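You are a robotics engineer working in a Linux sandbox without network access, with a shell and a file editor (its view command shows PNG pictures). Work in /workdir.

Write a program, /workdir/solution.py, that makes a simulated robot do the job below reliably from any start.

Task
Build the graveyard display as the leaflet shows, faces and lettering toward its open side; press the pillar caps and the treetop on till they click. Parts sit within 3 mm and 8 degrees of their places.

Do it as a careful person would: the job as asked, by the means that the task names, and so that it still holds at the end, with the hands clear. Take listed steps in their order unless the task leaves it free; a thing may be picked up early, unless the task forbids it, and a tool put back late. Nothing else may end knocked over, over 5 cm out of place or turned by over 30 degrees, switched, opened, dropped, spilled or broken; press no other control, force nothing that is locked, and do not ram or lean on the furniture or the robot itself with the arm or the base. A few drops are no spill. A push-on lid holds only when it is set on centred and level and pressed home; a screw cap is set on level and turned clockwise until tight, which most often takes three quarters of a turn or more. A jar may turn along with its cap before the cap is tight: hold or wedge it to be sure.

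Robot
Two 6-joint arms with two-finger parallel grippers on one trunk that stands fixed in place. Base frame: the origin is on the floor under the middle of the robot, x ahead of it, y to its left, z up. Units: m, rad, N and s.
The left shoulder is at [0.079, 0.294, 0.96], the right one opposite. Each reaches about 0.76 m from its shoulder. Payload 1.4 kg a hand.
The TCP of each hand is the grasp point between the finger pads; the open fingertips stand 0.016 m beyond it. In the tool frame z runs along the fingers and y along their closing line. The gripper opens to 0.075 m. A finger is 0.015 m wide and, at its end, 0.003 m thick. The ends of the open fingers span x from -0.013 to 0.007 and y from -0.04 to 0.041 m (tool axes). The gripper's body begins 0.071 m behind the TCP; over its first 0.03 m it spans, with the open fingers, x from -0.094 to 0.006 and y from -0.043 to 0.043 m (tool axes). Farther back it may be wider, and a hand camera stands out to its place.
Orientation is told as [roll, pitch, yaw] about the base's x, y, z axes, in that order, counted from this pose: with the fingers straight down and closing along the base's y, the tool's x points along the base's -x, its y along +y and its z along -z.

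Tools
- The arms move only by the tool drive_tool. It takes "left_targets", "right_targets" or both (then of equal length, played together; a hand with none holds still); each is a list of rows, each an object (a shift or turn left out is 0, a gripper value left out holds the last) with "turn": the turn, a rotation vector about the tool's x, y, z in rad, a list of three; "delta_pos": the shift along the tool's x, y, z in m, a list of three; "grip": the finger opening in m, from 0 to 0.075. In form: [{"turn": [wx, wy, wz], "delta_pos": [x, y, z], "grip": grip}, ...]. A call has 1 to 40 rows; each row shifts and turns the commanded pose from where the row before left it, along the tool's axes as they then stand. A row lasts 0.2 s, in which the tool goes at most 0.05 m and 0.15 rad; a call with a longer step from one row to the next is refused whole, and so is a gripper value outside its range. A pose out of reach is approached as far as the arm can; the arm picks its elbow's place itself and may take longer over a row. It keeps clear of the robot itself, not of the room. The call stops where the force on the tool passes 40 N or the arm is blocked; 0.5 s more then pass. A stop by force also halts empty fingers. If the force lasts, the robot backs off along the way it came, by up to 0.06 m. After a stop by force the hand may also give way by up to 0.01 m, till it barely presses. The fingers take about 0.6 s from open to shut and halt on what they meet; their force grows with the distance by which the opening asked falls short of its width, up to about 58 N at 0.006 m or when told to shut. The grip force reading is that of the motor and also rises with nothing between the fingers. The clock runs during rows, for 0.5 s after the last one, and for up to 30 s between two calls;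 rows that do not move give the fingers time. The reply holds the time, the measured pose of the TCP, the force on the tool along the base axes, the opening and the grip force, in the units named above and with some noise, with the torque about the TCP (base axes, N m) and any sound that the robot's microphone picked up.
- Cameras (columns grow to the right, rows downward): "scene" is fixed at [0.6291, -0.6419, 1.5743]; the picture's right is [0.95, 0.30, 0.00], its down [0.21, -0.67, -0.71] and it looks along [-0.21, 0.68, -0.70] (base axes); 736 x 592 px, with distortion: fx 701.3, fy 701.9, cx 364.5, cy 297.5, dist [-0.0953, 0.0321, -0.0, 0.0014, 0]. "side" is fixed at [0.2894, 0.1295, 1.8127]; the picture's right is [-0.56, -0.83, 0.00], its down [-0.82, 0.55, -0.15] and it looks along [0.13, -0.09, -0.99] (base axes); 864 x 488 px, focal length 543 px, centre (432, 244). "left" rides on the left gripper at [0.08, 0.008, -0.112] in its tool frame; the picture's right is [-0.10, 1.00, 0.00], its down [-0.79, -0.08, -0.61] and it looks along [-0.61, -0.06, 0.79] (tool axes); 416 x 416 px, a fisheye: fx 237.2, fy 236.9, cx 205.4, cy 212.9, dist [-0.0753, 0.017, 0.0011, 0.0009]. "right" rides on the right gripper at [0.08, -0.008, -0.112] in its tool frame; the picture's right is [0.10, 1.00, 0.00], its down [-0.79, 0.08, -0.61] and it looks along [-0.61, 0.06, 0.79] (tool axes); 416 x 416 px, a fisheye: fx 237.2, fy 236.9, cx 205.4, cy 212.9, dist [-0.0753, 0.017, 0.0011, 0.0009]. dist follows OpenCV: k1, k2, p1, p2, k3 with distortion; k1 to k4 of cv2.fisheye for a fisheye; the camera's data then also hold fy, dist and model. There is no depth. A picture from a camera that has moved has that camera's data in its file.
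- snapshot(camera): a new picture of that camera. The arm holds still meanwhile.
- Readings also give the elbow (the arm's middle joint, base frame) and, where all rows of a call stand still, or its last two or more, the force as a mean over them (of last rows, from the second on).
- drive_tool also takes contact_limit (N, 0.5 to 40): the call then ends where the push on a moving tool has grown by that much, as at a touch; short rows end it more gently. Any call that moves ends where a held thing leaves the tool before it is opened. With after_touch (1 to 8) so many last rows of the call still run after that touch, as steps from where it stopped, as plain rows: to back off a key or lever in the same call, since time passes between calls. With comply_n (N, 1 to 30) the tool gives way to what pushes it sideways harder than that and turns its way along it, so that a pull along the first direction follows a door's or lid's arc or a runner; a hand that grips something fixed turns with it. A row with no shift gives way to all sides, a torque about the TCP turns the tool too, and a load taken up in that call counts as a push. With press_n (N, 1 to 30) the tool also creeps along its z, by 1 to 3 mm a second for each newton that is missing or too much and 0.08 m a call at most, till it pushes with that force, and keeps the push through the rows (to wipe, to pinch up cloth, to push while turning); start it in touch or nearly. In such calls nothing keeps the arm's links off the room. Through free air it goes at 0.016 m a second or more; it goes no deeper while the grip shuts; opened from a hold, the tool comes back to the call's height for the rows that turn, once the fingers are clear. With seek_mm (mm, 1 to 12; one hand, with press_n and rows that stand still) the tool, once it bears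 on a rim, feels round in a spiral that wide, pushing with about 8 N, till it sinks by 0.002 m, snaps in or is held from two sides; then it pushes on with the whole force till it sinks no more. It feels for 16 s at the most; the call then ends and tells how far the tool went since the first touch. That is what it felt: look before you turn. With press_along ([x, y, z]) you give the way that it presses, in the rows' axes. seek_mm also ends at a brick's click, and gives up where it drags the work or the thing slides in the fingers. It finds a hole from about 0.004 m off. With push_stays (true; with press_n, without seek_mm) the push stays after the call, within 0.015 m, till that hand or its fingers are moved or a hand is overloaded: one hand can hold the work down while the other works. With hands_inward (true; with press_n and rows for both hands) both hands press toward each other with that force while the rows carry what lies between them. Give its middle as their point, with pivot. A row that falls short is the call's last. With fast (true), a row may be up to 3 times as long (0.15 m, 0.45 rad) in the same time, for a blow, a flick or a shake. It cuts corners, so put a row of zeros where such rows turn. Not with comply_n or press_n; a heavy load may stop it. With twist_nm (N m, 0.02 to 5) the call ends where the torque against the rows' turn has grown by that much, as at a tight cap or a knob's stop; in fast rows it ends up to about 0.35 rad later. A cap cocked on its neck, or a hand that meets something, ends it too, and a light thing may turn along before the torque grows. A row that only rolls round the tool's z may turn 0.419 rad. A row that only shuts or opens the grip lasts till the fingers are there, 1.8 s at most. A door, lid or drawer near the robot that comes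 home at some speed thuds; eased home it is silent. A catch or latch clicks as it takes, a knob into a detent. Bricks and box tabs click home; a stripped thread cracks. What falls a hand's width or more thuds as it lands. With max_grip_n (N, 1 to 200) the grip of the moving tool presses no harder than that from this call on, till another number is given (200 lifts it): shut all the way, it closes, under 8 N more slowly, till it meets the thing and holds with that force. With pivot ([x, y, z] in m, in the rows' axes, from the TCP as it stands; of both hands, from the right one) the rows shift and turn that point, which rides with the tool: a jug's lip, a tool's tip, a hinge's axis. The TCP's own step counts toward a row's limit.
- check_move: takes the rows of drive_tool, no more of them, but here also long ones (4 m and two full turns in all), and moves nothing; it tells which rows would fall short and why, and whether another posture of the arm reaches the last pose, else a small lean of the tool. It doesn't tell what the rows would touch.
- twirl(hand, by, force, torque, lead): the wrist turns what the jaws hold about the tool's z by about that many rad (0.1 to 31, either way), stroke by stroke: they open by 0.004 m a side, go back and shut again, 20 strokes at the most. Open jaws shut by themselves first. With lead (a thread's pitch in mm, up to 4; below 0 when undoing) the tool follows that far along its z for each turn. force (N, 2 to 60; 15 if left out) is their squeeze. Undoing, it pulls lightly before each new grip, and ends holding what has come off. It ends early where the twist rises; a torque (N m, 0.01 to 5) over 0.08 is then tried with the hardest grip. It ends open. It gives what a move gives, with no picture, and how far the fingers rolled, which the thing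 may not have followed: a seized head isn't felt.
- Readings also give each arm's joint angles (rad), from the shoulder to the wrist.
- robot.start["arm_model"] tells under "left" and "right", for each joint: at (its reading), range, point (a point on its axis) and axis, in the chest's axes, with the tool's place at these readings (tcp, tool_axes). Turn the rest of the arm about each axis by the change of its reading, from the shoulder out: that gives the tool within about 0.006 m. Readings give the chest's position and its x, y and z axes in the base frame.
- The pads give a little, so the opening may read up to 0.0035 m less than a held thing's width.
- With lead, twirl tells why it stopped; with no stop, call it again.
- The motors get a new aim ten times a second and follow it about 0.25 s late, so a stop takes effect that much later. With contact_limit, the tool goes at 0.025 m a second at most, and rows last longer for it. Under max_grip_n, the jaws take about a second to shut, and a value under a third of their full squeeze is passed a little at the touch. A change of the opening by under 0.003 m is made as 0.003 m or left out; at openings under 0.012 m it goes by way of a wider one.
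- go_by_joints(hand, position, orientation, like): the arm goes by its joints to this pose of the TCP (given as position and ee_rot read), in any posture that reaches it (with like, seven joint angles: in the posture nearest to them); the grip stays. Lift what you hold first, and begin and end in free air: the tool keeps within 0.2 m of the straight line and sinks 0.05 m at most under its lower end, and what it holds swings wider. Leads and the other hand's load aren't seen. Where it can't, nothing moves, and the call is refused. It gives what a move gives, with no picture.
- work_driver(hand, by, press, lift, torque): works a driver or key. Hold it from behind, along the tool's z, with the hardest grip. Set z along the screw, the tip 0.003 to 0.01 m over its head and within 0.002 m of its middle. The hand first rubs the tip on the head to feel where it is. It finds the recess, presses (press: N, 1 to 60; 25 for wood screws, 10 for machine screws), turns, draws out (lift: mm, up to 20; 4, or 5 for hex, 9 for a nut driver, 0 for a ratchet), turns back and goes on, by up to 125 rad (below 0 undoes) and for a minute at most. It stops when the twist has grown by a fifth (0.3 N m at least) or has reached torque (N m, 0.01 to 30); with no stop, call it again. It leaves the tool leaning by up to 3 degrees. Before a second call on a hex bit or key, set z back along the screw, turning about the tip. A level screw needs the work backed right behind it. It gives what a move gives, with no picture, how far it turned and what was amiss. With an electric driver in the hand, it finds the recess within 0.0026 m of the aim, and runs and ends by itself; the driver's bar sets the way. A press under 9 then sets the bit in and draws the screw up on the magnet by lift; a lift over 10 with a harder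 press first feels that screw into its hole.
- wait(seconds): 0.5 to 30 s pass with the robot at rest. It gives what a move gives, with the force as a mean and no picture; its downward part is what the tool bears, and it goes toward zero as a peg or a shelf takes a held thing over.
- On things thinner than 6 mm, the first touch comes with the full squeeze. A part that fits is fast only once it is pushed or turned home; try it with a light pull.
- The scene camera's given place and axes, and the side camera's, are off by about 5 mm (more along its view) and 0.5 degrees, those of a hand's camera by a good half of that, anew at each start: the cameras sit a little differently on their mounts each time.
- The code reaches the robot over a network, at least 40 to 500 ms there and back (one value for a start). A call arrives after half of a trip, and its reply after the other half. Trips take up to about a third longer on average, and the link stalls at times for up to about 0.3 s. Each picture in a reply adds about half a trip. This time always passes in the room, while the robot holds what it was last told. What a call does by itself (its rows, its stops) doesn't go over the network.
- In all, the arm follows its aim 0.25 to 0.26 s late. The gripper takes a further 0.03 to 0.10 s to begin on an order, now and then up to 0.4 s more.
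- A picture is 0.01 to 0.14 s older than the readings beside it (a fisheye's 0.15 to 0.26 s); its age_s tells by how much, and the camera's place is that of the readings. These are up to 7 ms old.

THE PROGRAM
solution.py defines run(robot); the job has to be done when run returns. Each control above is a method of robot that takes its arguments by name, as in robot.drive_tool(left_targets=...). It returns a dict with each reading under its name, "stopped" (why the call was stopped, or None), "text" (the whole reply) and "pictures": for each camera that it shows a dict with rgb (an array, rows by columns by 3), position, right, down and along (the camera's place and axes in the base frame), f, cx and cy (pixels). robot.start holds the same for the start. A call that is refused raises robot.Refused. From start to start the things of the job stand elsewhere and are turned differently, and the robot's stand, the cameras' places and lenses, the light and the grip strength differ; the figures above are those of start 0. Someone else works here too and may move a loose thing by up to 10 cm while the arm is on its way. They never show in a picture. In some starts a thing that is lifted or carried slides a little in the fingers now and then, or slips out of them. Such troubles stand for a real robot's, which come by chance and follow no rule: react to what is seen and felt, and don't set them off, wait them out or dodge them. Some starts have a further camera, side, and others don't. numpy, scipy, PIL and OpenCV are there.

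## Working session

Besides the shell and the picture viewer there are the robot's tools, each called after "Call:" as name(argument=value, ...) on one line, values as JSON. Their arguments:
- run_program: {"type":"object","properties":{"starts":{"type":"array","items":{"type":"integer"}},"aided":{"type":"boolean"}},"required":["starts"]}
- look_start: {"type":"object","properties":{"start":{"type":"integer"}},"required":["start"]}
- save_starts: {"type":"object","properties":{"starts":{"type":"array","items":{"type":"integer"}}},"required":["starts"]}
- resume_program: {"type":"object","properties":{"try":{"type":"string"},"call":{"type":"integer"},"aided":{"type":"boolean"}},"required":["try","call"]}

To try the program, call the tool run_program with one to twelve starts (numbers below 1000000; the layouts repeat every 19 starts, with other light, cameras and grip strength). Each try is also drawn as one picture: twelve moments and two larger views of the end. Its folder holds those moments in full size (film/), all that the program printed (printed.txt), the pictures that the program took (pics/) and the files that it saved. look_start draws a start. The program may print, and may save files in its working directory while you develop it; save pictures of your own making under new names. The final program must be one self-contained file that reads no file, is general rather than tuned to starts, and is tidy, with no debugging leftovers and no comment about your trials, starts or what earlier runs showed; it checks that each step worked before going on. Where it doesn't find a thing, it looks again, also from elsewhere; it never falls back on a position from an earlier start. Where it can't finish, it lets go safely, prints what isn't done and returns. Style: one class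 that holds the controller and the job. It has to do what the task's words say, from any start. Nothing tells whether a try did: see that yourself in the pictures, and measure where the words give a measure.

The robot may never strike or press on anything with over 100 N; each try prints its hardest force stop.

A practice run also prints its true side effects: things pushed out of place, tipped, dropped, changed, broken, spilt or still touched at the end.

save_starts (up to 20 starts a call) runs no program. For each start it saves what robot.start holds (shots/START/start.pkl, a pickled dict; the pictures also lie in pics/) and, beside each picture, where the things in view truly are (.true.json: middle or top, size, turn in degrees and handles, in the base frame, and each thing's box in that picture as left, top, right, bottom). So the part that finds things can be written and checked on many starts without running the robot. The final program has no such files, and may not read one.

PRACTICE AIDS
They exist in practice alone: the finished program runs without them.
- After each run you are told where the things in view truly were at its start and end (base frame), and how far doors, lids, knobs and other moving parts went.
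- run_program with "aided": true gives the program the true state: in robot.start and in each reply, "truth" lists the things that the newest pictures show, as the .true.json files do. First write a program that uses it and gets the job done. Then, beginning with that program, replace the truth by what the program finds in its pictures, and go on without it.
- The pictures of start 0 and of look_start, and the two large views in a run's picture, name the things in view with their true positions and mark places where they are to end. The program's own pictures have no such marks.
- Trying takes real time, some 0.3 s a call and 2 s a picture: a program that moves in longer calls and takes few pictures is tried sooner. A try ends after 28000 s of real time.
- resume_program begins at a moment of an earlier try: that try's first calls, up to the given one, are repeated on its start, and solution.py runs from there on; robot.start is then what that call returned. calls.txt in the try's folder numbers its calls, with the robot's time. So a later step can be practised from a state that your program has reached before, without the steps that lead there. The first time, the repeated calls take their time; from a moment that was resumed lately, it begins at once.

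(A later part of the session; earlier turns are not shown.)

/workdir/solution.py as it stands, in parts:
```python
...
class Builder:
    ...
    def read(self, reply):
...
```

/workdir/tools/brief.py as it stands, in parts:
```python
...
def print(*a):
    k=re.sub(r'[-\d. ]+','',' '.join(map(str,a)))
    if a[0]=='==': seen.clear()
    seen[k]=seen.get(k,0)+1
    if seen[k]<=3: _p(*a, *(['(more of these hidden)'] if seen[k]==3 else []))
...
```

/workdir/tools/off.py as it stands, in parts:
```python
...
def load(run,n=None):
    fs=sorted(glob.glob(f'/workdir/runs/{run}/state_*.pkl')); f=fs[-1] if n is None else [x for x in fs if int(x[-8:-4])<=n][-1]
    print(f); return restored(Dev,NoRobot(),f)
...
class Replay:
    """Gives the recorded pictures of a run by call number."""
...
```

```bash
cd /workdir && ls runs | tail -20; cat tools/res.sh tools/lines.sh tools/pic.py tools/off.py tools/brief.py; du -sh runs; df -h . | tail -1
```

```text
fixed
fixed0
fixed1
fixed10
fixed11
fixed12
fixed13
fixed14
fixed15
fixed16
fixed17
fixed18
fixed2
fixed3
fixed4
fixed5
fixed6
fixed7
fixed8
fixed9
#!/bin/bash
# res.sh RUN CALL [pics]
cd /workdir; (printf "STATE='/workdir/runs/$1/state_%04d.pkl'; PICS=${3:-False}\n" $2; cat tmp/r.py) > tmp/r2.py; ls runs/$1/state_$(printf %04d $2).pkl && tools/mk.sh tmp/r2.py
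#!/bin/bash
# lines.sh RUN from to
awk -v a=$2 -v b=$3 'NF>1 && $1+0>=a && $1+0<=b' /workdir/runs/$1/printed.txt | sed 's/  */ /g' | cut -c1-${4:-130}
import sys,glob,cv2,numpy as np
sys.path.insert(0,'/workdir/tools'); from tile import tile
# pic.py RUN call... : the pictures taken at these calls (snapshot calls), cropped
d='/workdir/runs/'+sys.argv[1]; snaps=[int(l.split()[0]) for l in open(d+'/calls.txt') if 'snapshot' in l]
fs=[f for f in sorted(glob.glob(d+'/pics/*.png')) if '/000_' not in f and '_end' not in f]
full='full' in sys.argv; snaps=snaps[-len(fs):]; ims=[]; names=[]
for n in [int(x) for x in sys.argv[2:] if x!='full']:
    k=int(np.argmin(np.abs(np.array(snaps)-n))); im=cv2.imread(fs[k])[::-1,::-1]
    im=im if full else cv2.resize(im[120:340,100:320],None,fx=1.5,fy=1.5,interpolation=cv2.INTER_CUBIC)
    ims.append((255*(im/255.)**.7).astype('uint8')); names.append(str(snaps[k]))
print(len(fs),len(snaps)); cv2.imwrite('/workdir/tmp/a.png',tile(ims,4 if not full else 3,names))
# offline: exec(open('tools/off.py').read()); s=load('034_start1')
import os,glob,sys
os.environ['OPENBLAS_NUM_THREADS']='1'
exec(compile(''.join(open(f).read() for f in sorted(glob.glob('/workdir/src/[a-y]_*.py'))+['/workdir/tools/dev.py']),'/workdir/tmp/all.py','exec'))
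open('/workdir/tmp/all.py','w').write(''.join(open(f).read() for f in sorted(glob.glob('/workdir/src/[a-y]_*.py'))+['/workdir/tools/dev.py']))
class NoRobot:
    start={}
    class Refused(Exception): pass
def load(run,n=None):
    fs=sorted(glob.glob(f'/workdir/runs/{run}/state_*.pkl')); f=fs[-1] if n is None else [x for x in fs if int(x[-8:-4])<=n][-1]
    print(f); return restored(Dev,NoRobot(),f)
import json
class Replay:
    """Gives the recorded pictures of a run by call number."""
    start={}
    class Refused(Exception): pass
    def __init__(s,run):
        d='/workdir/runs/'+run; snaps=[int(l.split()[0]) for l in open(d+'/calls.txt') if 'snapshot' in l]
        fs=[f for f in sorted(glob.glob(d+'/pics/*.png')) if '/000_' not in f and '_end' not in f]
        s.files=dict(zip(snaps[-len(fs):],fs)); s.at=0
    def snapshot(s,camera):
        f=s.files[s.at]; p=json.load(open(f[:-4]+'.json')); p['rgb']=cv2.imread(f)[...,::-1]; s.last=p
        if 'centre' in p: p['cx'],p['cy']=p['centre']
        return {'pictures':{camera:p}}
def shot(s,R,arm,n):
    s.robot.r=R; R.at=n; s.robot.n=n-1; return s.snapshot(arm)
def shot2(s,R,n):
    R.at=n; name='left' if 'left' in R.files[n] else 'right'; arm=s.arms[name=='right']; p=R.snapshot(name)['pictures'][name]
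    arm.position=(inverse(arm_root(arm.side)) @ given_pose(p) @ inverse(CAMERA_MOUNTS[arm.side]))[:3,3]; arm.gap=.075; arm.way=np.zeros(6); s.wander(arm,.3); return shot(s,R,arm,n)
def true_of(st,word):
    T=json.load(open(glob.glob(f'/workdir/shots/{st}/pics/*scene.true.json')[0])); T=T['things'] if isinstance(T,dict) else T
    return [t for t in T if word in t['name']]
import sys,re,glob
# usage: brief.py RUNPREFIX [level]
lev=int(sys.argv[2]) if len(sys.argv)>2 else 1
_p=print; seen={}
def print(*a):
    k=re.sub(r'[-\d. ]+','',' '.join(map(str,a)))
    if a[0]=='==': seen.clear()
    seen[k]=seen.get(k,0)+1
    if seen[k]<=3: _p(*a, *(['(more of these hidden)'] if seen[k]==3 else []))
for d in sorted(glob.glob(f'/workdir/runs/{sys.argv[1]}*')):
    n=0; print('==',d.split('/')[-1]); tb=False; late=False; plans=0; plan=None
    for l in open(d+'/printed.txt'):
        l=re.sub(' +',' ',l.rstrip()); w=l.split()
        if l.startswith('Traceback'): tb=True
        if tb and w and 'END' not in l: print(l[:150]); continue
        if len(w)<2: continue
        if w[1]=='try': n+=1
        elif w[1]=='PLAN':
            n=0; late=True; plans+=1; plan=re.sub(r'cpu\d+ ','',l)[:115]
            if lev: print(plan); plan=None
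        elif w[1]=='PLACED':
            if lev and (w[-1] in('True','False')) or 'False' in w: print('  ',n,l[:120])
        elif w[1] in('TROUBLE','!','END','GAP') or w[0] in('Not','The') or (w[1]=='FOUND' and late and lev) or (lev and w[1] in('DRAG','FACED','handle','fork')):
            if w[1]=='!' and 'snap' in l: continue
            if plan and w[1] in('TROUBLE','!'): print(plan); plan=None
            print('  ',l[:150], f'plans {plans}' if w[1]=='END' else '')
3.1G	runs
/dev/vda        252G  4.8G   77G   6% /
```

```bash
cd /workdir && tools/lines.sh 041_start0 600 700 200 | head -70
```

```text
600 hover [0.6 0.2 -0.3] aside [0.0 0.0] F -0.4
601 try [-0.2 0.6 -6.2] aside [0.0 0.0] F 1.5
602 press 6 [0.4 0.4 -0.4] [1.8 -0.9 6.2] None 0
603 press 10 [0.5 0.5 -1.1] [-0.6 -0.1 9.2] None 0
604 press 14 [0.5 0.5 -1.6] [-0.6 0.4 12.2] None 0
605 press 18 [1.0 0.2 -2.6] [0.5 -0.1 16.6] None 1
609 plinth q0.30 s2.2 b0.46 
609 cap q0.08 s1.0 b0.71 
609 PLACED front left cap [0.0 -0.3 0.1 0.1 -0.1 0.2] True
609 PLAN t1220 cpu79 front right cap [606.7 362.7] left cost 3.5 to front right cap tilts 20 20 w23 z7 lean False
611 cap q0.09 s0.8 b0.91 
612 landed [-0.1 0.4 1.7 0.1 0.0 0.1] [-3.0 -1.2 1.1]
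613 landed [-0.3 0.1 1.0 0.1 -0.0 0.0] [-3.0 -0.5 -0.8]
614 landed [-0.1 0.1 0.7 0.2 -0.1 -0.0] [-2.1 -0.5 0.5]
615 grip 21.4 of 23.4, 57.9 N
617 cap q0.18 s0.7 b1.00 held [5.3 0.0 19.8]
619 cap q0.13 s1.0 b1.00 held [5.0 -0.0 19.7]
619 plinth q0.29 s1.9 b0.41 
619 pillar q0.14 s1.7 b0.53 err[-0.6 2.0 0.4]
621 hover [-0.3 0.9 7.9] aside [0.0 0.0] F -0.01
622 cap q0.13 s0.2 b1.00 held [5.0 0.0 19.7]
622 plinth q0.30 s1.7 b0.41 
622 pillar q0.14 s1.0 b0.59 err[-0.6 2.0 0.4]
624 hover [1.3 -2.5 1.0] aside [0.0 0.0] F -0.3
626 hover [-0.5 -0.8 1.0] aside [0.0 0.0] F 0.2
627 try [-0.2 -0.7 -5.8] aside [0.0 0.0] F 1.4
628 press 6 [-0.3 0.6 -0.5] [-0.4 1.0 4.2] None 0
629 press 10 [-0.6 0.9 -1.5] [-0.5 0.6 8.4] None 0
630 press 14 [-0.6 0.8 -2.0] [-0.2 0.3 13.1] None 0
631 press 18 [-1.3 1.3 -3.2] [-0.7 1.0 17.1] None 0
632 press 22 [-1.5 1.3 -4.8] [0.3 0.8 20.7] None 1
636 plinth q0.28 s1.6 b0.43 
636 cap q0.08 s1.3 b0.78 
636 PLACED front right cap [0.1 0.3 0.2 -0.0 0.5 -0.3] True
636 PLAN t1267 cpu82 treetop [388.4 -137.6] right cost 4.7 to treetop tilts 11 73 w17 z4 lean False
639 treetop q0.09 s0.9 b0.69 
640 landed [-2.0 0.3 -2.1 -0.0 0.6 0.1] [0.0 0.0 1.1]
641 landed [-3.2 -0.8 -3.3 -0.1 1.2 -0.0] [-0.7 -0.9 0.5]
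642 landed [3.3 -0.6 1.4 -0.4 0.4 -0.0] [-2.5 -0.3 1.4]
644 landed [-0.8 -0.9 -0.3 -0.2 0.4 0.1] [0.4 -0.6 0.9]
645 landed [-2.7 -1.4 -0.2 -0.3 0.9 -0.0] [0.0 -0.8 0.1]
646 landed [4.4 1.0 1.5 -0.1 0.2 0.1] [-1.6 -0.1 -0.5]
648 landed [-1.4 1.2 0.7 0.0 0.6 0.1] [0.5 0.2 0.1]
649 landed [-2.0 -1.8 -1.8 -0.8 1.0 -0.2] [0.5 0.5 0.6]
650 landed [-0.3 0.9 -0.2 -0.4 0.5 -0.2] [0.8 -0.8 -0.4]
651 grip 16.0 of 17.0, 57.9 N
653 treetop q0.25 s2.0 b1.00 held [2.6 -0.0 11.3]
655 treetop q0.26 s0.9 b1.00 held [2.5 0.1 10.7]
655 plinth q0.34 s2.7 b-0.12 
655 plinth q0.35 s6.8 b0.12 
655 TROUBLE the plinth is not where it was
656 PLAN t1317 cpu85 treetop [478.8 67.0] right cost 3.1 to treetop tilts 73 74 w17 z4 lean False
658 treetop q0.42 s0.6 b1.00 held [2.6 0.1 10.5]
658 plinth q0.81 s11.8 b-0.74 
658 TROUBLE the plinth is not where it was
661 plinth q0.23 s1.8 b0.38 
661 rack q0.15 s1.3 b0.55 
661 stand q0.08 s2.2 b0.67 
661 PLAN t1328 cpu87 aside treetop [552.8 -90.6] right cost 1.2 to [408.2 -162.2] tilts 36 11 w17 z4 lean False
663 treetop q0.18 s0.7 b1.00 held [2.5 0.1 10.4]
667 treetop q0.09 s0.9 b0.69 
667 PLAN t1340 cpu89 treetop [405.8 -163.5] right cost 5.1 to treetop tilts 12 73 w17 z4 lean False
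669 treetop q0.10 s1.2 b0.69 
670 landed [-2.9 -0.5 0.2 -0.0 0.4 0.0] [0.4 -0.1 0.7]
671 landed [4.0 -0.1 2.1 0.1 -0.3 0.1] [-0.4 0.1 0.9]
672 landed [-3.0 0.0 -0.9 -0.2 0.3 -0.0] [0.3 -0.1 0.1]
674 landed [-2.1 0.9 -0.6 -0.1 0.5 0.2] [-0.6 -0.5 0.4]
675 landed [-1.8 -0.2 -0.2 -0.1 0.6 0.2] [-0.1 -0.7 1.2]
676 landed [2.0 0.4 -0.1 0.0 0.5 0.2] [-1.6 0.6 0.5]
677 grip 16.0 of 17.0, 57.9 N
```

```bash
cd /workdir && python tools/pic.py 041_start0 653 655 658 full; tools/lines.sh 041_start0 677 900 200 | grep -v landed | head -90
```

```text
200 200
677 grip 16.0 of 17.0, 57.9 N
679 treetop q0.24 s1.5 b1.00 held [4.5 0.0 11.4]
681 treetop q0.27 s1.1 b1.00 held [4.5 0.0 11.3]
681 plinth q0.36 s3.2 b-0.12 
681 plinth q0.29 s4.3 b-0.03 
681 TROUBLE the plinth is not where it was
682 PLAN t1371 cpu92 treetop [475.4 69.0] right cost 2.2 to treetop tilts 72 73 w17 z4 lean False
684 treetop q0.39 s0.9 b1.00 held [4.5 0.0 11.4]
684 plinth q0.70 s6.4 b-0.37 
684 plinth q0.58 s4.4 b0.45 
684 TROUBLE the plinth is not where it was
685 PLAN t1378 cpu93 aside treetop [496.7 -47.6] right cost 1.2 to [408.1 -162.2] tilts 73 12 w17 z4 lean False
687 treetop q0.18 s0.9 b1.00 held [4.5 0.0 11.9]
691 treetop q0.09 s0.4 b0.67 
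691 PLAN t1390 cpu95 treetop [406.2 -161.8] right cost 4.6 to treetop tilts 11 73 w17 z4 lean False
693 treetop q0.09 s0.9 b0.66 
701 grip 16.0 of 17.0, 58.2 N
703 treetop q0.28 s2.0 b1.00 held [2.5 0.0 13.0]
705 treetop q0.28 s1.1 b1.00 held [2.7 0.1 12.4]
705 plinth q0.59 s5.9 b-0.06 
705 trunk q0.23 s3.4 b0.43 err[2.7 -1.6 0.4]
707 hover [-0.2 0.0 6.4] aside [0.0 0.0] F 0.34
708 treetop q0.22 s1.0 b1.00 held [2.6 0.2 12.8]
708 plinth q0.50 s3.0 b-0.08 
708 trunk q0.20 s3.2 b0.21 err[-3.5 0.4 -0.1]
710 hover [0.2 0.1 0.5] aside [0.0 0.0] F 0.5
711 try [2.5 1.7 -1.0] aside [0.0 0.0] F 2.9
714 hover [0.7 -0.5 1.7] aside [0.0 -0.5] F -0.2
715 try [3.6 0.9 -0.8] aside [0.0 -0.5] F 0.2
718 hover [-1.7 0.9 0.5] aside [-0.2 -0.2] F 0.0
721 hover [-1.2 -0.9 -0.1] aside [-0.2 -0.2] F 0.9
722 try [4.3 1.3 -0.9] aside [-0.2 -0.2] F 1.2
725 hover [0.3 -0.0 1.3] aside [-0.2 0.2] F 0.9
726 try [3.1 1.2 -1.0] aside [-0.2 0.2] F 1.6
729 hover [0.5 1.3 8.2] aside [-0.2 0.8] F 0.76
730 treetop q0.29 s0.9 b1.00 held [2.3 0.1 12.9]
730 plinth q0.52 s1.3 b-0.13 
730 plinth q0.33 s6.8 b-0.05 
730 TROUBLE the plinth is not where it was
731 PLAN t1462 cpu100 treetop [479.7 72.7] right cost 2.9 to treetop tilts 74 73 w17 z4 lean False
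733 treetop q0.34 s0.6 b1.00 held [2.3 0.1 12.8]
733 plinth q0.86 s4.0 b-0.58 
733 plinth q0.35 s2.4 b0.44 
733 TROUBLE the plinth is not where it was
734 PLAN t1468 cpu102 aside treetop [559.6 -35.7] right cost 1.0 to [408.1 -162.2] tilts 73 11 w17 z4 lean False
736 treetop q0.18 s0.6 b1.00 held [2.3 0.1 12.9]
740 treetop q0.08 s0.7 b0.74 
740 PLAN t1480 cpu103 treetop [404.8 -163.2] right cost 5.8 to treetop tilts 12 73 w17 z4 lean False
742 treetop q0.08 s1.4 b0.71 
750 grip 16.3 of 17.0, 57.9 N
752 treetop q0.18 s0.6 b1.00 held [4.0 0.0 11.0]
754 treetop q0.44 s0.4 b1.00 held [4.1 0.1 11.1]
754 plinth q0.41 s3.9 b0.10 
754 trunk q0.22 s2.9 b0.01 err[-1.9 -0.5 -0.2]
756 hover [-0.4 0.4 5.7] aside [0.0 0.0] F 0.39
757 treetop q0.47 s0.6 b1.00 held [4.0 0.1 11.2]
757 plinth q0.33 s0.9 b0.31 
757 trunk q0.32 s1.5 b-0.22 err[-1.7 -0.8 0.4]
757 TROUBLE the trunk is not where it was
758 PLAN t1513 cpu105 aside treetop [472.5 66.5] right cost 1.5 to [418.0 -207.4] tilts 74 11 w17 z4 lean False
760 treetop q0.16 s0.3 b1.00 held [4.0 0.1 11.2]
764 treetop q0.10 s0.4 b0.66 
766 plinth q0.23 s3.0 b0.40 
766 rack q0.19 s1.2 b0.55 
768 plinth q0.17 s2.0 b0.45 
768 rack q0.15 s1.7 b0.57 
771 plinth q0.25 s1.4 b0.43 
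771 stand q0.18 s2.5 b0.60 
771 FOUND trunk [477.4 68.6 744.0] up [0.0 0.0 1.0] yaw -87 [1669.1 2371.6 2289.9] err[0.7 -0.9 0.5]
771 PLAN t1550 cpu109 treetop [415.1 -208.0] right cost 5.5 to treetop tilts 14 73 w17 z4 lean False
774 treetop q0.11 s0.8 b0.70 
778 grip 16.0 of 17.0, 58.5 N
780 treetop q0.16 s1.0 b1.00 held [3.4 0.0 11.6]
782 treetop q0.44 s0.7 b1.00 held [3.5 0.1 11.4]
782 plinth q0.34 s2.7 b0.11 
782 trunk q0.30 s2.0 b-0.18 err[0.8 -0.9 0.5]
782 TROUBLE the trunk is not where it was
783 PLAN t1583 cpu110 aside treetop [478.7 66.9] right cost 2.6 to [407.9 -162.2] tilts 73 13 w17 z4 lean False
785 treetop q0.20 s0.5 b1.00 held [3.5 0.1 11.5]
789 treetop q0.10 s0.6 b0.77 
791 plinth q0.19 s1.9 b0.29 
791 rack q0.11 s0.8 b0.71 
793 plinth q0.22 s2.1 b0.35 
793 rack q0.14 s2.5 b0.66 
793 stand q0.17 s1.6 b0.19 
796 plinth q0.27 s2.3 b0.38 
796 stand q0.15 s3.1 b0.72 
798 plinth q0.33 s2.6 b0.47 
798 rack q0.19 s2.7 b0.73 
798 stand q0.17 s2.1 b0.47 
```

View /workdir/tmp/a.png

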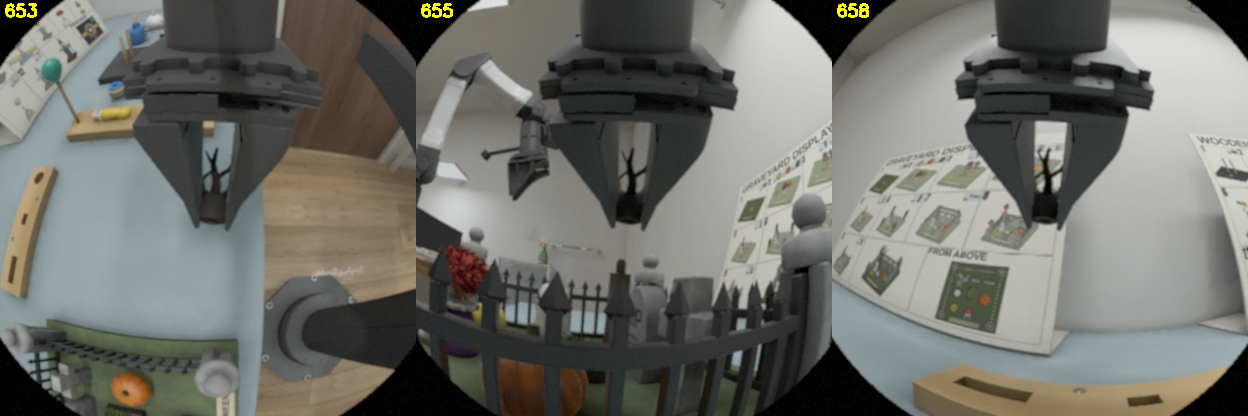

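```bash
cd /workdir && tools/lines.sh 041_start3 596 680 200 | grep -v landed | head -70; python tools/pic.py 041_start3 611 613 616 full
```

```text
596 hover [-0.1 0.7 0.1] aside [0.0 0.0] F -0.6
597 try [1.5 -2.5 -4.2] aside [0.0 0.0] F 1.5
598 press 6 [-1.0 1.8 -1.8] [-0.5 0.8 5.4] None 0
599 press 10 [-1.2 2.2 -2.9] [0.9 -0.7 10.9] None 0
600 press 14 [-1.7 2.1 -4.4] [-1.4 1.4 12.9] None 0
601 press 18 [-1.7 1.8 -5.2] [-0.1 0.4 17.1] None 0
602 press 22 [-2.1 2.5 -7.5] [0.4 -0.1 21.5] None 1
606 plinth q0.21 s2.5 b0.45 
606 cap q0.05 s2.0 b0.76 
606 PLACED front right cap [0.4 0.0 0.2 -0.0 -0.2 -0.2] True
606 PLAN t1267 cpu86 treetop [323.3 97.4] left cost 6.3 to treetop tilts 51 34 w17 z6 lean False
608 treetop q0.45 s1.0 b0.90 
612 grip 15.9 of 17.0, 51.3 N
614 treetop q0.43 s0.9 b1.00 held [-2.2 -0.0 18.2]
616 treetop q0.19 s0.8 b1.00 held [-1.8 -0.0 18.4]
616 plinth q0.18 s1.8 b0.44 
616 trunk none err[-0.1 0.6 2.1]
616 TROUBLE the trunk is not where it was
617 PLAN t1301 cpu91 aside treetop [519.7 87.4] left cost 1.9 to [362.7 210.1] tilts 34 34 w17 z6 lean False
619 treetop q0.30 s0.7 b1.00 held [-1.7 -0.1 18.3]
623 treetop q0.35 s1.2 b0.93 
625 plinth q0.22 s1.6 b0.44 
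625 rack q0.13 s1.1 b0.78 
627 plinth q0.27 s1.8 b0.43 
627 rack q0.16 s0.9 b0.78 
627 stand q0.20 s2.0 b0.58 
629 plinth q0.25 s2.1 b0.54 
629 rack q0.16 s1.7 b0.70 
629 FOUND trunk [518.9 86.1 744.0] up [0.0 0.0 1.0] yaw -89 [1418.0 2015.9 1949.6] err[-0.7 -0.3 0.5]
629 PLAN t1332 cpu95 treetop [362.8 208.5] left cost 3.8 to treetop tilts 30 30 w17 z6 lean False
632 treetop q0.30 s9.0 b-0.63 
632 TROUBLE the treetop is not where it was
637 plinth q0.12 s2.8 b0.46 
637 rack q0.17 s2.6 b0.68 
639 plinth q0.41 s1.7 b0.43 
639 rack q0.14 s1.3 b0.80 
641 plinth q0.23 s4.1 b0.50 
641 rack q0.16 s3.3 b0.61 
643 plinth q0.36 s2.0 b0.42 
643 rack q0.13 s1.2 b0.79 
645 plinth q0.30 s1.4 b0.49 
645 rack q0.13 s1.1 b0.77 
647 plinth q0.23 s2.3 b0.44 
647 rack q0.16 s1.4 b0.71 
647 stand q0.11 s2.0 b0.58 
649 plinth q0.32 s1.4 b0.47 
649 rack q0.10 s1.4 b0.83 
651 plinth q0.17 s1.5 b0.48 
651 rack q0.12 s1.6 b0.86 
651 stand q0.21 s1.1 b0.70 
651 FOUND treetop [492.2 280.6 746.8] up [0.5 -0.9 -0.1] yaw 127 [626.7 1045.5 760.4] 
651 TROUBLE no way to move the treetop
651 TROUBLE no way to move the treetop
651 TROUBLE no way to move the treetop
651 TROUBLE no way to move the treetop
651 TROUBLE no way to move the treetop
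651 TROUBLE no way to move the treetop
651 TROUBLE no way to move the treetop
651 TROUBLE no way to move the treetop
651 TROUBLE no way to move the treetop
651 TROUBLE no way to move the treetop
651 TROUBLE no way to move the treetop
651 TROUBLE no way to move the treetop
651 TROUBLE no way to move the treetop
651 TROUBLE no way to move the treetop
651 TROUBLE no way to move the treetop
651 TROUBLE no way to move the treetop
651 TROUBLE no way to move the treetop
651 TROUBLE no way to move the treetop
651 TROUBLE no way to move the treetop
169 169
```

View /workdir/tmp/a.png

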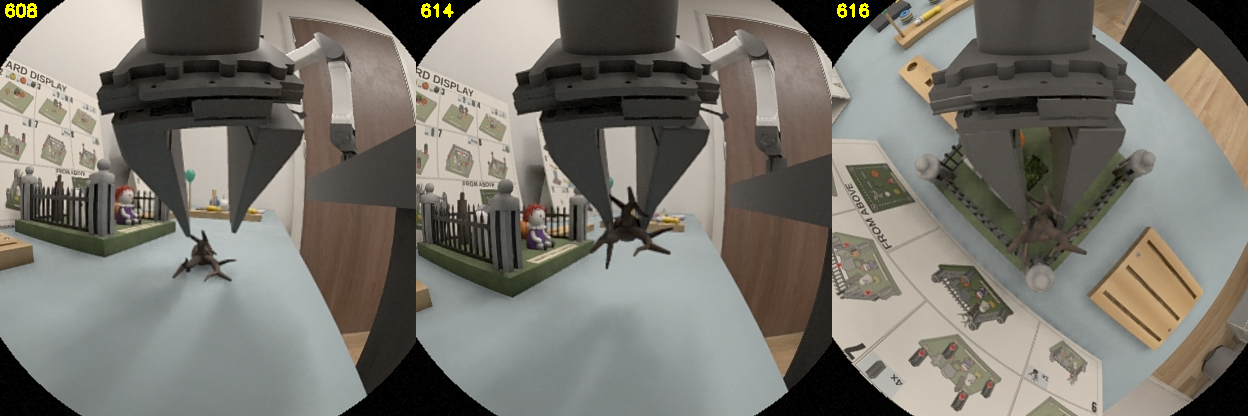

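```bash
cd /workdir && python tools/brief.py 041_start16 1 | cut -c1-150 | tail -45; python tools/brief.py 041_start6 1 | cut -c1-150 | head -40
```

```text
   482 FOUND pillar [424.5 237.8 749.0] up [1.0 0.0 0.0] yaw -62 [4188.0 5229.1 4778.4] err[2.2 1.3 0.0] 
482 PLAN t956 front right pillar [424.5 237.8] left cost 4.8 to [415.9 251.4] tilts 50 40 w18 z49 lean False
   496 TROUBLE the fingers do not get to the pillar 
498 PLAN t987 front right pillar [424.3 237.3] left cost 4.4 to [415.9 251.4] tilts 30 60 w18 z49 lean False (more of these hidden)
514 PLAN t1022 front right pillar [415.8 250.3] left cost 0.5 to front right pillar tilts 10 10 w18 z49 lean False
   3 543 PLACED front right pillar [-0.0 -0.1 -0.0 0.3 0.2 1.6] True
543 PLAN t1072 back fence [512.6 250.2] left cost 0.8 to back fence tilts 10 10 w4 z38 lean False
   1 567 PLACED back fence [-0.4 0.2 -0.0 0.4 -0.8 -1.1] True
567 PLAN t1110 left fence [551.1 249.6] left cost 0.7 to left fence tilts 0 0 w4 z38 lean False
   2 595 PLACED left fence [-0.1 -0.1 -0.0 0.2 0.2 0.1] True
595 PLAN t1162 right fence [589.3 249.1] left cost 1.8 to right fence tilts 13 10 w4 z38 lean True
   1 620 PLACED right fence [-0.3 0.2 -0.0 -0.0 0.3 0.7] True
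620 PLAN t1208 back left cap [375.3 331.4] left cost 1.7 to back left cap tilts 10 10 w23 z7 lean False
   1 655 PLACED back left cap [0.4 0.1 0.3 -0.6 0.6 -0.1] True
655 PLAN t1265 back right cap [422.0 -58.6] left cost 2.4 to back right cap tilts 0 0 w23 z7 lean False
   1 690 PLACED back right cap [-0.3 0.6 -0.0 0.9 0.3 -0.0] True
690 PLAN t1332 front left cap [611.0 361.7] left cost 3.7 to front left cap tilts 20 20 w23 z7 lean False
   1 718 PLACED front left cap [0.3 0.2 0.4 -0.1 0.3 0.1] True
718 PLAN t1381 front right cap [660.7 306.5] left cost 6.7 to [416.0 251.5] tilts 40 40 w23 z7 lean False
732 PLAN t1405 front right cap [413.9 251.1] left cost 1.2 to front right cap tilts 0 0 w23 z7 lean False
   1 759 PLACED front right cap [0.2 0.5 0.1 -0.2 0.0 0.0] True
759 PLAN t1452 treetop [377.8 -87.2] left cost 4.9 to treetop tilts 33 51 w17 z6 lean False
   761 GAP headstone [447.0 87.2 743.7] -110/145 
   1 784 PLACED treetop [-0.3 0.3 2.7 0.7 -2.5 -75.3] True
   791 FOUND headstone [446.4 87.3 744.0] up [0.0 0.0 1.0] yaw -92 [1489.6 2624.3 2195.8] err[-0.2 -0.5 0.3] 
800 PLAN t1556 aside headstone [446.7 87.5] left cost 0.9 to [415.9 251.3] tilts 10 10 w10 z42 lean False
   823 FACED headstone -70.21 
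823 PLAN t1609 headstone [414.6 252.8] left cost 0.8 to headstone tilts 10 10 w10 z42 lean False
   1 846 PLACED headstone [0.0 -0.0 0.0 -0.2 0.3 -0.3] True
   846 fork left 0.34 
   1 862 PLACED treetop [-1.1 0.2 0.0 -0.5 -1.2 -71.7] True
   1 871 PLACED trunk [-0.8 -0.5 -2.5 1.4 -1.6 -1.0] False 2
   1 871 PLACED left fence [1.8 -0.1 -1.4 -10.0 -1.8 -2.2] False 4
871 PLAN t1718 left fence [410.5 158.9] left cost 2.3 to left fence tilts 13 10 w4 z38 lean False
   885 TROUBLE the pillar is not where it was 
886 PLAN t1751 aside fence [410.7 158.8] left cost 0.5 to slot 1 tilts 4 4 w4 z44 lean False
   949 TROUBLE the fence does not go in 
950 PLAN t1861 aside fence [510.4 250.4] left cost 2.0 to slot 1 tilts 29 29 w4 z48 lean False
   997 TROUBLE the fence does not go in 
   998 TROUBLE no way to move the fence 
   998 TROUBLE no way to move the fence 
   998 TROUBLE no way to move the fence  (more of these hidden)
   999 ! stopped in row 9 (left hand): the force on the tool changed by as much as was asked; the commanded pose now lies on the row's line, as far al
   Not done: back left pillar, left fence. 
   1003 END t 1960.1 cpu 129 real 1643 mem 248 plans 34
== 041_start6
   36 DRAG [-141.7 -4.9 0.0] 59.14 3.30 ['pillar', 'treetop'] 
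36 PLAN t118 aside pillar [465.8 174.2] left cost 0.3 to [403.5 334.7] tilts 0 0 w18 z24 lean False
   51 DRAG [-141.7 -4.9 0.0] 59.11 2.60 ['treetop'] 
51 PLAN t172 aside treetop [396.2 94.9] right cost 1.6 to [456.8 -137.1] tilts 16 16 w17 z6 lean False
   66 DRAG [-141.7 -4.9 0.0] 59.11 1.90 [] 
   66 handle plinth left 1.119176 47.59 
77 PLAN t232 yellow pumpkin [486.2 336.1] left cost 1.6 to yellow pumpkin tilts 0 0 w23 z8 lean False
   1 102 PLACED yellow pumpkin [-0.1 -0.0 0.0 0.4 -0.1 -0.0] True
102 PLAN t276 orange pumpkin [530.5 249.2] left cost 1.4 to orange pumpkin tilts 20 20 w30 z11 lean False
   1 123 PLACED orange pumpkin [0.0 0.2 0.2 -0.0 -0.4 0.1] True
123 PLAN t311 mound [658.4 -6.6] left cost 6.1 to [493.2 313.5] tilts 50 50 w24 z20 lean False
141 PLAN t344 mound [495.5 315.2] left cost 2.0 to mound tilts 0 0 w32 z19 lean False
   2 165 PLACED mound [0.1 -0.0 0.1 -0.1 0.8 -0.4] True
165 PLAN t391 cross [607.7 -94.6] right cost 1.5 to cross tilts 40 40 w28 z42 lean False
   12 233 PLACED cross [0.1 0.1 0.2 -0.8 0.1 -1.4] True
   235 FACED headstone -14.75 
235 PLAN t517 headstone [651.1 -227.8] right cost 8.7 to [469.2 -56.0] tilts 39 16 w10 z42 lean True
244 PLAN t536 headstone [671.6 -228.8] right cost 3.2 to [469.1 -56.1] tilts 39 8 w10 z40 lean False
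250 PLAN t548 headstone [456.1 -43.7] left cost 1.9 to headstone tilts 28 10 w10 z42 lean False
   1 272 PLACED headstone [0.0 -0.3 0.0 0.5 1.4 -3.2] True
272 PLAN t591 doll [457.5 5.8] left cost 0.7 to doll tilts 0 0 w22 z16 lean False
   1 293 PLACED doll [0.1 -0.1 0.0 0.4 0.1 -0.3] True
302 PLAN t651 aside ghost [745.8 -188.3] right cost 7.3 to [399.7 4.6] tilts 53 53 w22 z20 lean False
   323 FACED ghost -120.07 
323 PLAN t701 ghost [400.8 4.2] left cost 0.6 to ghost tilts 10 10 w22 z20 lean False
   1 349 PLACED ghost [0.1 -0.1 0.0 0.1 0.5 -1.5] True
349 PLAN t751 trunk [607.1 -149.1] right cost 1.7 to trunk tilts 40 40 w14 z54 lean False
   1 371 PLACED trunk [-0.0 0.0 0.1 0.3 -0.1 -0.4] True
   1 380 PLACED headstone [-3.0 -0.8 4.7 0.3 24.1 -0.5] False 4
380 PLAN t828 headstone [488.7 128.3] left cost 2.1 to headstone tilts 16 40 w10 z42 lean False
   401 TROUBLE the headstone is not where it was 
   408 FOUND headstone [489.3 125.5 744.0] up [0.0 0.0 1.0] yaw -87 [1292.4 2523.9 2000.0] err[0.1 -0.2 -0.7] 
417 PLAN t916 aside headstone [489.3 124.7] left cost 1.0 to [439.2 -5.9] tilts 10 10 w10 z42 lean False
   434 FACED headstone -70.21 
434 PLAN t953 headstone [440.1 -6.2] left cost 0.8 to headstone tilts 20 20 w10 z42 lean False (more of these hidden)
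   1 455 PLACED headstone [0.1 0.0 0.0 -0.1 0.7 0.0] True
464 PLAN t1016 back left pillar [400.9 333.6] left cost 0.6 to back left pillar tilts 10 10 w18 z37 lean False
   1 486 PLACED back left pillar [0.1 0.0 0.0 -0.1 0.2 -1.1] True
486 PLAN t1059 back right pillar [434.9 281.2] left cost 0.9 to back right pillar tilts 20 20 w18 z49 lean False
```

```bash
cd /workdir && tools/lines.sh 041_start6 371 380 200; tools/lines.sh 041_start16 846 871 200 | grep -v landed; python tools/pic.py 041_start16 864 866 868 871 full
```

```text
371 plinth q0.26 s2.2 b0.50 
371 trunk q0.18 s0.7 b0.42 err[0.3 -0.4 -0.5]
371 PLACED trunk [-0.0 0.0 0.1 0.3 -0.1 -0.4] True
373 plinth q0.24 s1.0 b0.57 
373 rack q0.37 s1.3 b0.19 
373 yellow pumpkin q0.34 s0.9 b0.72 err[1.3 0.1 0.0]
373 orange pumpkin q0.60 s1.7 b0.85 err[-0.8 -1.1 -0.3]
373 mound q0.23 s0.7 b0.49 err[0.2 -0.1 0.3]
373 cross q0.18 s4.3 b0.46 err[0.4 0.7 -0.1]
373 headstone q0.45 s4.9 b0.49 err[-0.3 5.0 -4.7]
373 doll q0.64 s0.7 b0.39 err[0.6 -0.3 0.5]
373 ghost q0.09 s1.1 b0.69 err[1.1 -0.4 -0.5]
373 trunk q0.14 s1.5 b0.45 err[0.1 -0.3 -0.4]
376 plinth q0.19 s2.0 b0.41 
376 stand q0.12 s2.7 b0.53 
376 yellow pumpkin q0.28 s1.2 b0.65 err[1.1 0.1 0.1]
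376 orange pumpkin q0.50 s0.5 b0.58 err[-0.7 -0.8 -0.1]
376 mound q0.24 s2.6 b0.47 err[0.2 -0.1 0.3]
376 headstone q0.08 s3.3 b0.22 err[-1.0 0.1 -4.3]
376 doll q0.46 s0.5 b0.30 err[0.4 -0.4 0.5]
376 ghost q0.08 s0.5 b0.55 err[1.1 -0.3 -0.5]
376 trunk q0.11 s0.6 b0.74 err[0.8 -0.3 -0.5]
378 plinth q0.22 s2.7 b0.39 
378 rack q0.33 s1.2 b0.11 
378 stand q0.10 s0.8 b0.38 
378 yellow pumpkin q0.23 s1.1 b0.74 err[1.1 -0.0 0.2]
378 orange pumpkin q0.34 s1.1 b0.70 err[-0.6 -0.7 -0.3]
378 cross q0.12 s2.3 b0.57 err[0.5 -0.8 -0.0]
378 headstone q0.21 s3.5 b0.60 err[0.2 0.0 -4.9]
378 doll q0.50 s0.5 b0.46 err[0.3 -0.4 0.5]
378 ghost q0.09 s0.6 b0.63 err[1.0 -0.5 -0.4]
378 trunk q0.18 s1.2 b0.53 err[1.0 -0.2 -0.5]
380 plinth q0.16 s2.9 b0.50 
380 stand q0.11 s2.6 b0.76 
380 yellow pumpkin q0.34 s1.3 b0.49 err[0.9 0.1 0.2]
380 orange pumpkin q0.41 s0.3 b0.52 err[-0.5 -0.6 -0.2]
380 mound q0.22 s1.7 b0.33 err[0.1 0.3 -0.2]
380 cross q0.13 s0.6 b0.38 err[0.9 -1.1 0.3]
380 headstone q0.08 s1.7 b0.56 err[0.8 0.4 -5.2]
380 doll q0.35 s0.9 b0.15 err[0.4 -0.5 0.6]
380 ghost q0.10 s0.5 b0.24 err[1.1 -0.4 -0.3]
380 trunk q0.12 s1.9 b0.70 err[1.4 -0.5 -0.4]
380 PLACED yellow pumpkin [0.1 -0.3 0.2 0.1 0.3 -0.3] True 4
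380 PLACED orange pumpkin [-0.4 0.6 0.3 0.5 -0.7 0.2] True 4
380 PLACED mound [0.0 0.1 -0.5 0.4 1.9 0.6] True 3
380 PLACED cross [-0.1 0.4 0.7 -0.2 4.3 -0.3] True 3
380 PLACED headstone [-3.0 -0.8 4.7 0.3 24.1 -0.5] False 4
380 PLACED doll [0.1 -0.2 0.3 0.9 -0.2 1.5] True 4
380 PLACED ghost [0.3 -0.3 0.3 -0.1 0.2 -2.5] True 4
380 PLACED trunk [0.3 1.1 -0.2 -1.2 -0.1 -0.7] True 4
380 PLAN t828 cpu74 headstone [488.7 128.3] left cost 2.1 to headstone tilts 16 40 w10 z42 lean False
846 plinth q0.23 s1.1 b0.44 
846 headstone q0.32 s0.5 b-0.04 err[-0.2 0.6 0.3]
846 PLACED headstone [0.0 -0.0 0.0 -0.2 0.3 -0.3] True
846 fork left 0.34
848 plinth q0.26 s2.0 b0.51 
848 treetop q0.21 s0.9 b0.86 
856 press 6 [-2.0 1.7 -1.7] [0.3 0.2 3.9] None 0
857 press 10 [-3.2 2.2 -2.9] [-1.5 1.1 8.6] None 0
858 press 14 [-3.1 1.7 -3.6] [-1.6 1.0 13.2] None 0
859 press 18 [-2.5 1.4 -5.0] [-0.4 0.5 16.4] None 1
862 plinth q0.28 s1.2 b0.51 
862 treetop q0.26 s1.6 b0.82 
862 PLACED treetop [-1.1 0.2 0.0 -0.5 -1.2 -71.7] True
864 plinth q0.29 s1.4 b0.46 
864 rack q0.29 s1.0 b0.36 
864 stand q0.13 s1.2 b0.56 
864 yellow pumpkin q0.34 s0.5 b0.83 err[-0.0 1.1 0.5]
864 orange pumpkin q0.55 s1.2 b0.87 err[-1.1 0.8 -0.2]
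864 mound q0.24 s1.0 b0.49 err[-0.2 0.5 -0.0]
864 cross q0.12 s1.7 b0.60 err[-0.8 -0.6 0.1]
864 headstone q0.16 s1.2 b0.64 err[-0.2 0.3 0.3]
864 doll q0.70 s1.9 b0.33 err[-0.7 1.2 0.6]
864 ghost q0.13 s0.5 b0.69 err[-0.2 0.6 -0.2]
864 trunk q0.10 s2.6 b0.66 err[0.3 -0.1 -0.2]
864 pillar q0.11 s2.0 b0.77 err[-1.3 -0.4 -0.2]
864 fence q0.30 s1.4 b0.63 err[-0.1 0.1 -0.0]
864 fence q0.34 s1.6 b0.62 err[0.5 0.1 -0.0]
864 fence q0.43 s2.5 b0.43 err[-1.5 0.2 -0.0]
864 cap q0.20 s1.9 b0.35 
864 cap q0.05 s2.1 b0.89 
864 cap q0.06 s0.6 b0.78 
864 treetop q0.26 s0.9 b0.25 
866 plinth q0.25 s2.2 b0.44 
866 stand q0.16 s3.7 b0.58 
866 yellow pumpkin q0.32 s1.1 b0.70 err[-0.1 1.0 0.5]
866 orange pumpkin q0.36 s0.8 b0.67 err[-0.8 1.0 -0.0]
866 mound q0.19 s0.9 b0.53 err[-0.2 0.7 0.1]
866 cross q0.21 s1.3 b0.32 err[-0.7 -0.3 0.3]
866 doll q0.44 s1.7 b0.29 err[-0.8 1.5 0.7]
866 ghost q0.10 s0.9 b0.58 err[-0.2 0.6 -0.3]
866 pillar q0.29 s1.8 b0.47 err[0.3 -0.8 0.1]
866 pillar q0.38 s2.3 b0.47 err[-1.9 -0.3 -0.4]
866 pillar q0.27 s2.8 b0.60 err[-1.1 1.4 0.3]
866 fence q0.44 s3.9 b0.63 err[0.1 -0.5 -1.6]
866 fence q0.33 s2.7 b0.32 err[0.4 -0.1 -0.8]
866 fence q0.51 s1.7 b0.76 err[-1.2 0.1 -0.2]
866 cap q0.16 s1.1 b0.64 
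866 cap q0.16 s2.0 b0.88 
866 cap q0.09 s1.1 b0.78 
866 cap q0.10 s1.6 b0.62 
866 treetop q0.22 s0.9 b0.83 
868 plinth q0.30 s1.1 b0.34 
868 orange pumpkin q0.44 s1.0 b0.49 err[-1.0 0.9 0.1]
868 mound q0.27 s1.6 b0.30 err[-0.2 0.5 0.2]
868 cross q0.31 s3.1 b0.23 err[-0.7 -0.4 0.1]
868 headstone q0.20 s2.3 b0.23 err[0.2 0.4 0.5]
868 doll q0.51 s0.3 b0.31 err[-0.7 1.3 0.8]
868 ghost q0.12 s0.4 b0.52 err[-0.2 0.5 -0.2]
868 trunk q0.16 s4.3 b0.75 err[-0.7 -0.9 -0.6]
868 pillar q0.24 s1.9 b0.66 err[-0.6 -0.8 0.0]
868 pillar q0.18 s1.1 b0.63 err[0.6 1.5 0.2]
868 pillar q0.18 s1.0 b0.66 err[-1.0 1.6 -0.0]
868 fence q0.30 s3.0 b0.67 err[0.6 -0.1 -1.5]
868 fence q0.62 s3.5 b0.68 err[-1.1 -0.0 -2.0]
868 cap q0.12 s1.4 b0.83 
868 cap q0.16 s1.0 b0.77 
868 cap q0.10 s1.0 b0.78 
868 cap q0.12 s1.0 b0.85 
868 treetop q0.41 s0.4 b0.62 
871 plinth q0.32 s2.3 b0.40 
871 rack q0.16 s1.3 b0.67 
871 yellow pumpkin q0.28 s0.4 b0.59 err[0.1 0.8 0.7]
871 orange pumpkin q0.57 s0.5 b0.71 err[-1.1 0.9 -0.2]
871 mound q0.21 s1.1 b0.49 err[0.2 0.7 0.3]
871 cross q0.30 s2.5 b0.47 err[-1.6 -0.7 0.3]
871 headstone q0.15 s1.5 b0.47 err[-0.2 0.4 0.1]
871 doll q0.45 s1.1 b0.45 err[-0.7 1.2 0.8]
871 ghost q0.11 s2.5 b0.48 err[-0.2 0.4 -0.2]
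871 pillar q0.27 s2.1 b0.37 err[0.8 1.6 0.1]
871 pillar q0.32 s2.9 b0.36 err[-1.3 1.7 -0.1]
871 fence q0.28 s2.4 b0.31 err[0.2 -1.2 -1.0]
871 fence q0.44 s3.0 b0.68 err[-0.1 0.3 -0.9]
871 fence q0.30 s2.8 b0.65 err[-1.1 0.3 -1.7]
871 cap q0.09 s0.7 b0.70 
871 cap q0.09 s1.5 b0.52 
871 cap q0.14 s1.3 b0.20 
871 cap q0.14 s1.3 b0.14 
871 treetop q0.27 s0.5 b0.89 
871 PLACED yellow pumpkin [-0.2 0.5 0.6 -0.2 0.6 0.1] True 3
871 PLACED orange pumpkin [-0.6 -0.3 0.3 -0.0 -0.8 0.0] True 4
871 PLACED mound [0.1 -0.0 0.0 -0.8 0.5 0.4] True 4
871 PLACED cross [0.2 -0.6 0.4 0.3 -0.3 -0.5] True 4
871 PLACED headstone [0.1 0.0 -0.0 -0.1 -0.7 -0.2] True 3
871 PLACED doll [0.7 0.1 0.4 1.0 0.2 -0.6] True 4
871 PLACED ghost [-0.3 -0.0 0.4 -1.4 -0.2 -2.6] True 4
871 PLACED trunk [-0.8 -0.5 -2.5 1.4 -1.6 -1.0] False 2
871 PLACED back left pillar [-0.1 -0.6 -0.4 -1.0 -0.5 -1.5] True 2
871 PLACED back right pillar [0.1 -0.2 -0.9 2.6 0.3 2.3] True 2
871 PLACED front left pillar [-0.1 -0.5 0.3 -0.2 0.5 -1.9] True 2
871 PLACED front right pillar [0.8 0.4 -0.8 0.2 -0.3 1.2] True 3
871 PLACED back fence [0.3 -0.5 -1.0 -1.1 0.8 0.2] True 3
871 PLACED left fence [1.8 -0.1 -1.4 -10.0 -1.8 -2.2] False 4
871 PLACED right fence [0.6 0.3 -1.1 1.1 -3.0 -0.9] True 4
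871 PLACED back left cap [0.0 0.2 1.2 -0.2 -0.9 -0.1] True 4
871 PLACED back right cap [0.1 0.5 1.1 1.5 -1.1 -0.3] True 4
871 PLACED front left cap [0.5 0.0 1.4 0.1 -0.9 0.1] True 3
871 PLACED front right cap [0.3 -0.3 0.9 -1.2 0.7 0.1] True 4
871 PLACED treetop [-0.7 0.2 0.3 -0.4 -2.3 -71.8] True 4
871 PLAN t1718 cpu119 left fence [410.5 158.9] left cost 2.3 to left fence tilts 13 10 w4 z38 lean False
217 217
```

View /workdir/tmp/a.png

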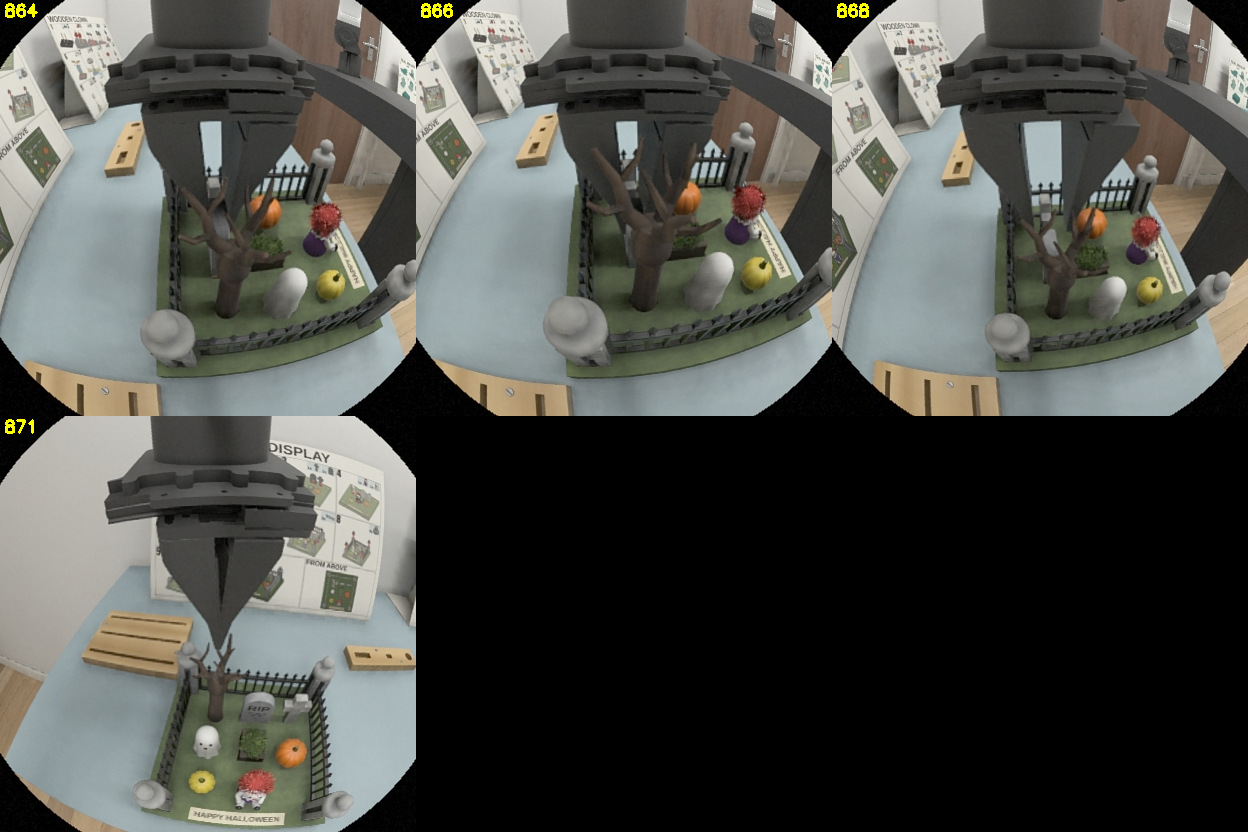

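```bash
cd /workdir && awk '$1>=859 && $1<=872' runs/041_start16/calls.txt | cut -c1-200; ls runs/041_start16/pics | tail -40 | tr '\n' ' '; for f in $(ls runs/041_start16/pics/*.json | sed -n '194,200p'); do echo $f; done; head -c 900 $(ls runs/041_start16/pics/*.json | tail -1)
```

```text
859 1677.0 s drive_tool
860 1678.6 s drive_tool
861 1680.6 s drive_tool
862 1680.7 s snapshot
863 1685.1 s drive_tool
864 1685.2 s snapshot
865 1694.8 s drive_tool
866 1694.9 s snapshot
867 1701.7 s drive_tool
868 1701.8 s snapshot
869 1710.7 s drive_tool
870 1717.5 s drive_tool
871 1717.6 s snapshot
872 1727.2 s drive_tool
886_left.json 886_left.png 893_left.json 893_left.png 895_left.json 895_left.png 898_left.json 898_left.png 905_left.json 905_left.png 908_left.json 908_left.png 910_left.json 910_left.png 924_left.json 924_left.png 926_left.json 926_left.png 928_left.json 928_left.png 930_left.json 930_left.png 934_right.json 934_right.png 937_left.json 937_left.png 943_left.json 943_left.png 945_left.json 945_left.png 948_left.json 948_left.png 951_left.json 951_left.png 954_left.json 954_left.png 977_left.json 977_left.png 997_left.json 997_left.png runs/041_start16/pics/859_right.json
runs/041_start16/pics/861_right.json
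runs/041_start16/pics/864_left.json
runs/041_start16/pics/874_left.json
runs/041_start16/pics/876_left.json
runs/041_start16/pics/880_left.json
runs/041_start16/pics/882_left.json
{"position": [0.5214, 0.3969, 0.895], "right": [0.9918, -0.0329, -0.1233], "down": [0.0828, -0.5696, 0.8177], "along": [-0.0972, -0.8213, -0.5622], "f": 237.2, "cx": 205.4, "cy": 212.9, "fy": 236.9, "dist": [-0.0753, 0.017, 0.0011, 0.0009], "model": "fisheye", "age_s": 0.174}
```

```bash
cd /workdir && cat > tmp/t100.py <<'E'
exec(open('/workdir/tools/off.py').read())
for n in (36,862,871):
    s=load('041_start16',n); print([a.gap for a in s.arms])
R=Replay('041_start16'); print([(n,R.files[n][-14:]) for n in (864,866,868,871)])
E
python tmp/t100.py; grep -n "WIDE" src/*.py | head -20; grep -n "WIDE" solution.py | head -20
```

```text
/workdir/runs/041_start16/state_0036.pkl
[0.075, 0.075]
/workdir/runs/041_start16/state_0862.pkl
[0.0, 0.0748]
/workdir/runs/041_start16/state_0871.pkl
[0.0748, 0.0748]
[(864, 's/898_left.png'), (866, 's/905_left.png'), (868, 's/908_left.png'), (871, 's/910_left.png')]
src/d_grasps.py:76:WIDE = 75 * MM
src/f_find.py:27:            self.travel(arm, pose(place, hand_turn(arm.side * (bearing + 15) * DEG, tilt * DEG)), WIDE, 3)
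src/f_find.py:118:            self.travel(arm, best.tool, None if arm.held else WIDE, 3)
src/f_find.py:136:            kept = kept[self.room_for(arm, postures[kept], WIDE, self.obstacles([arm.held]), False, horizon=0.03) > 0.022]
src/f_find.py:139:        blank, heights = self.blank_view(arm, np.eye(4), WIDE), self.heights([arm.held])
src/h_handle.py:52:                return min(move.opening + extra, WIDE)
1086:WIDE = 75 * MM
1571:            self.travel(arm, pose(place, hand_turn(arm.side * (bearing + 15) * DEG, tilt * DEG)), WIDE, 3)
1662:            self.travel(arm, best.tool, None if arm.held else WIDE, 3)
1680:            kept = kept[self.room_for(arm, postures[kept], WIDE, self.obstacles([arm.held]), False, horizon=0.03) > 0.022]
1683:        blank, heights = self.blank_view(arm, np.eye(4), WIDE), self.heights([arm.held])
2178:                return min(move.opening + extra, WIDE)
```

```bash
cd /workdir && sed -i "s|sorted(glob.glob(d+'/pics/\*.png'))|sorted(glob.glob(d+'/pics/*.png'),key=lambda f:int(f.split('/')[-1].split('_')[0]) if f.split('/')[-1][0].isdigit() else 0)|" tools/pic.py tools/off.py && python tools/pic.py 041_start16 864 866 868 871 full; python tmp/t100.py | tail -1
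```

```text
217 217
[(864, 's/926_left.png'), (866, 's/928_left.png'), (868, 's/930_left.png'), (871, '/934_right.png')]
```

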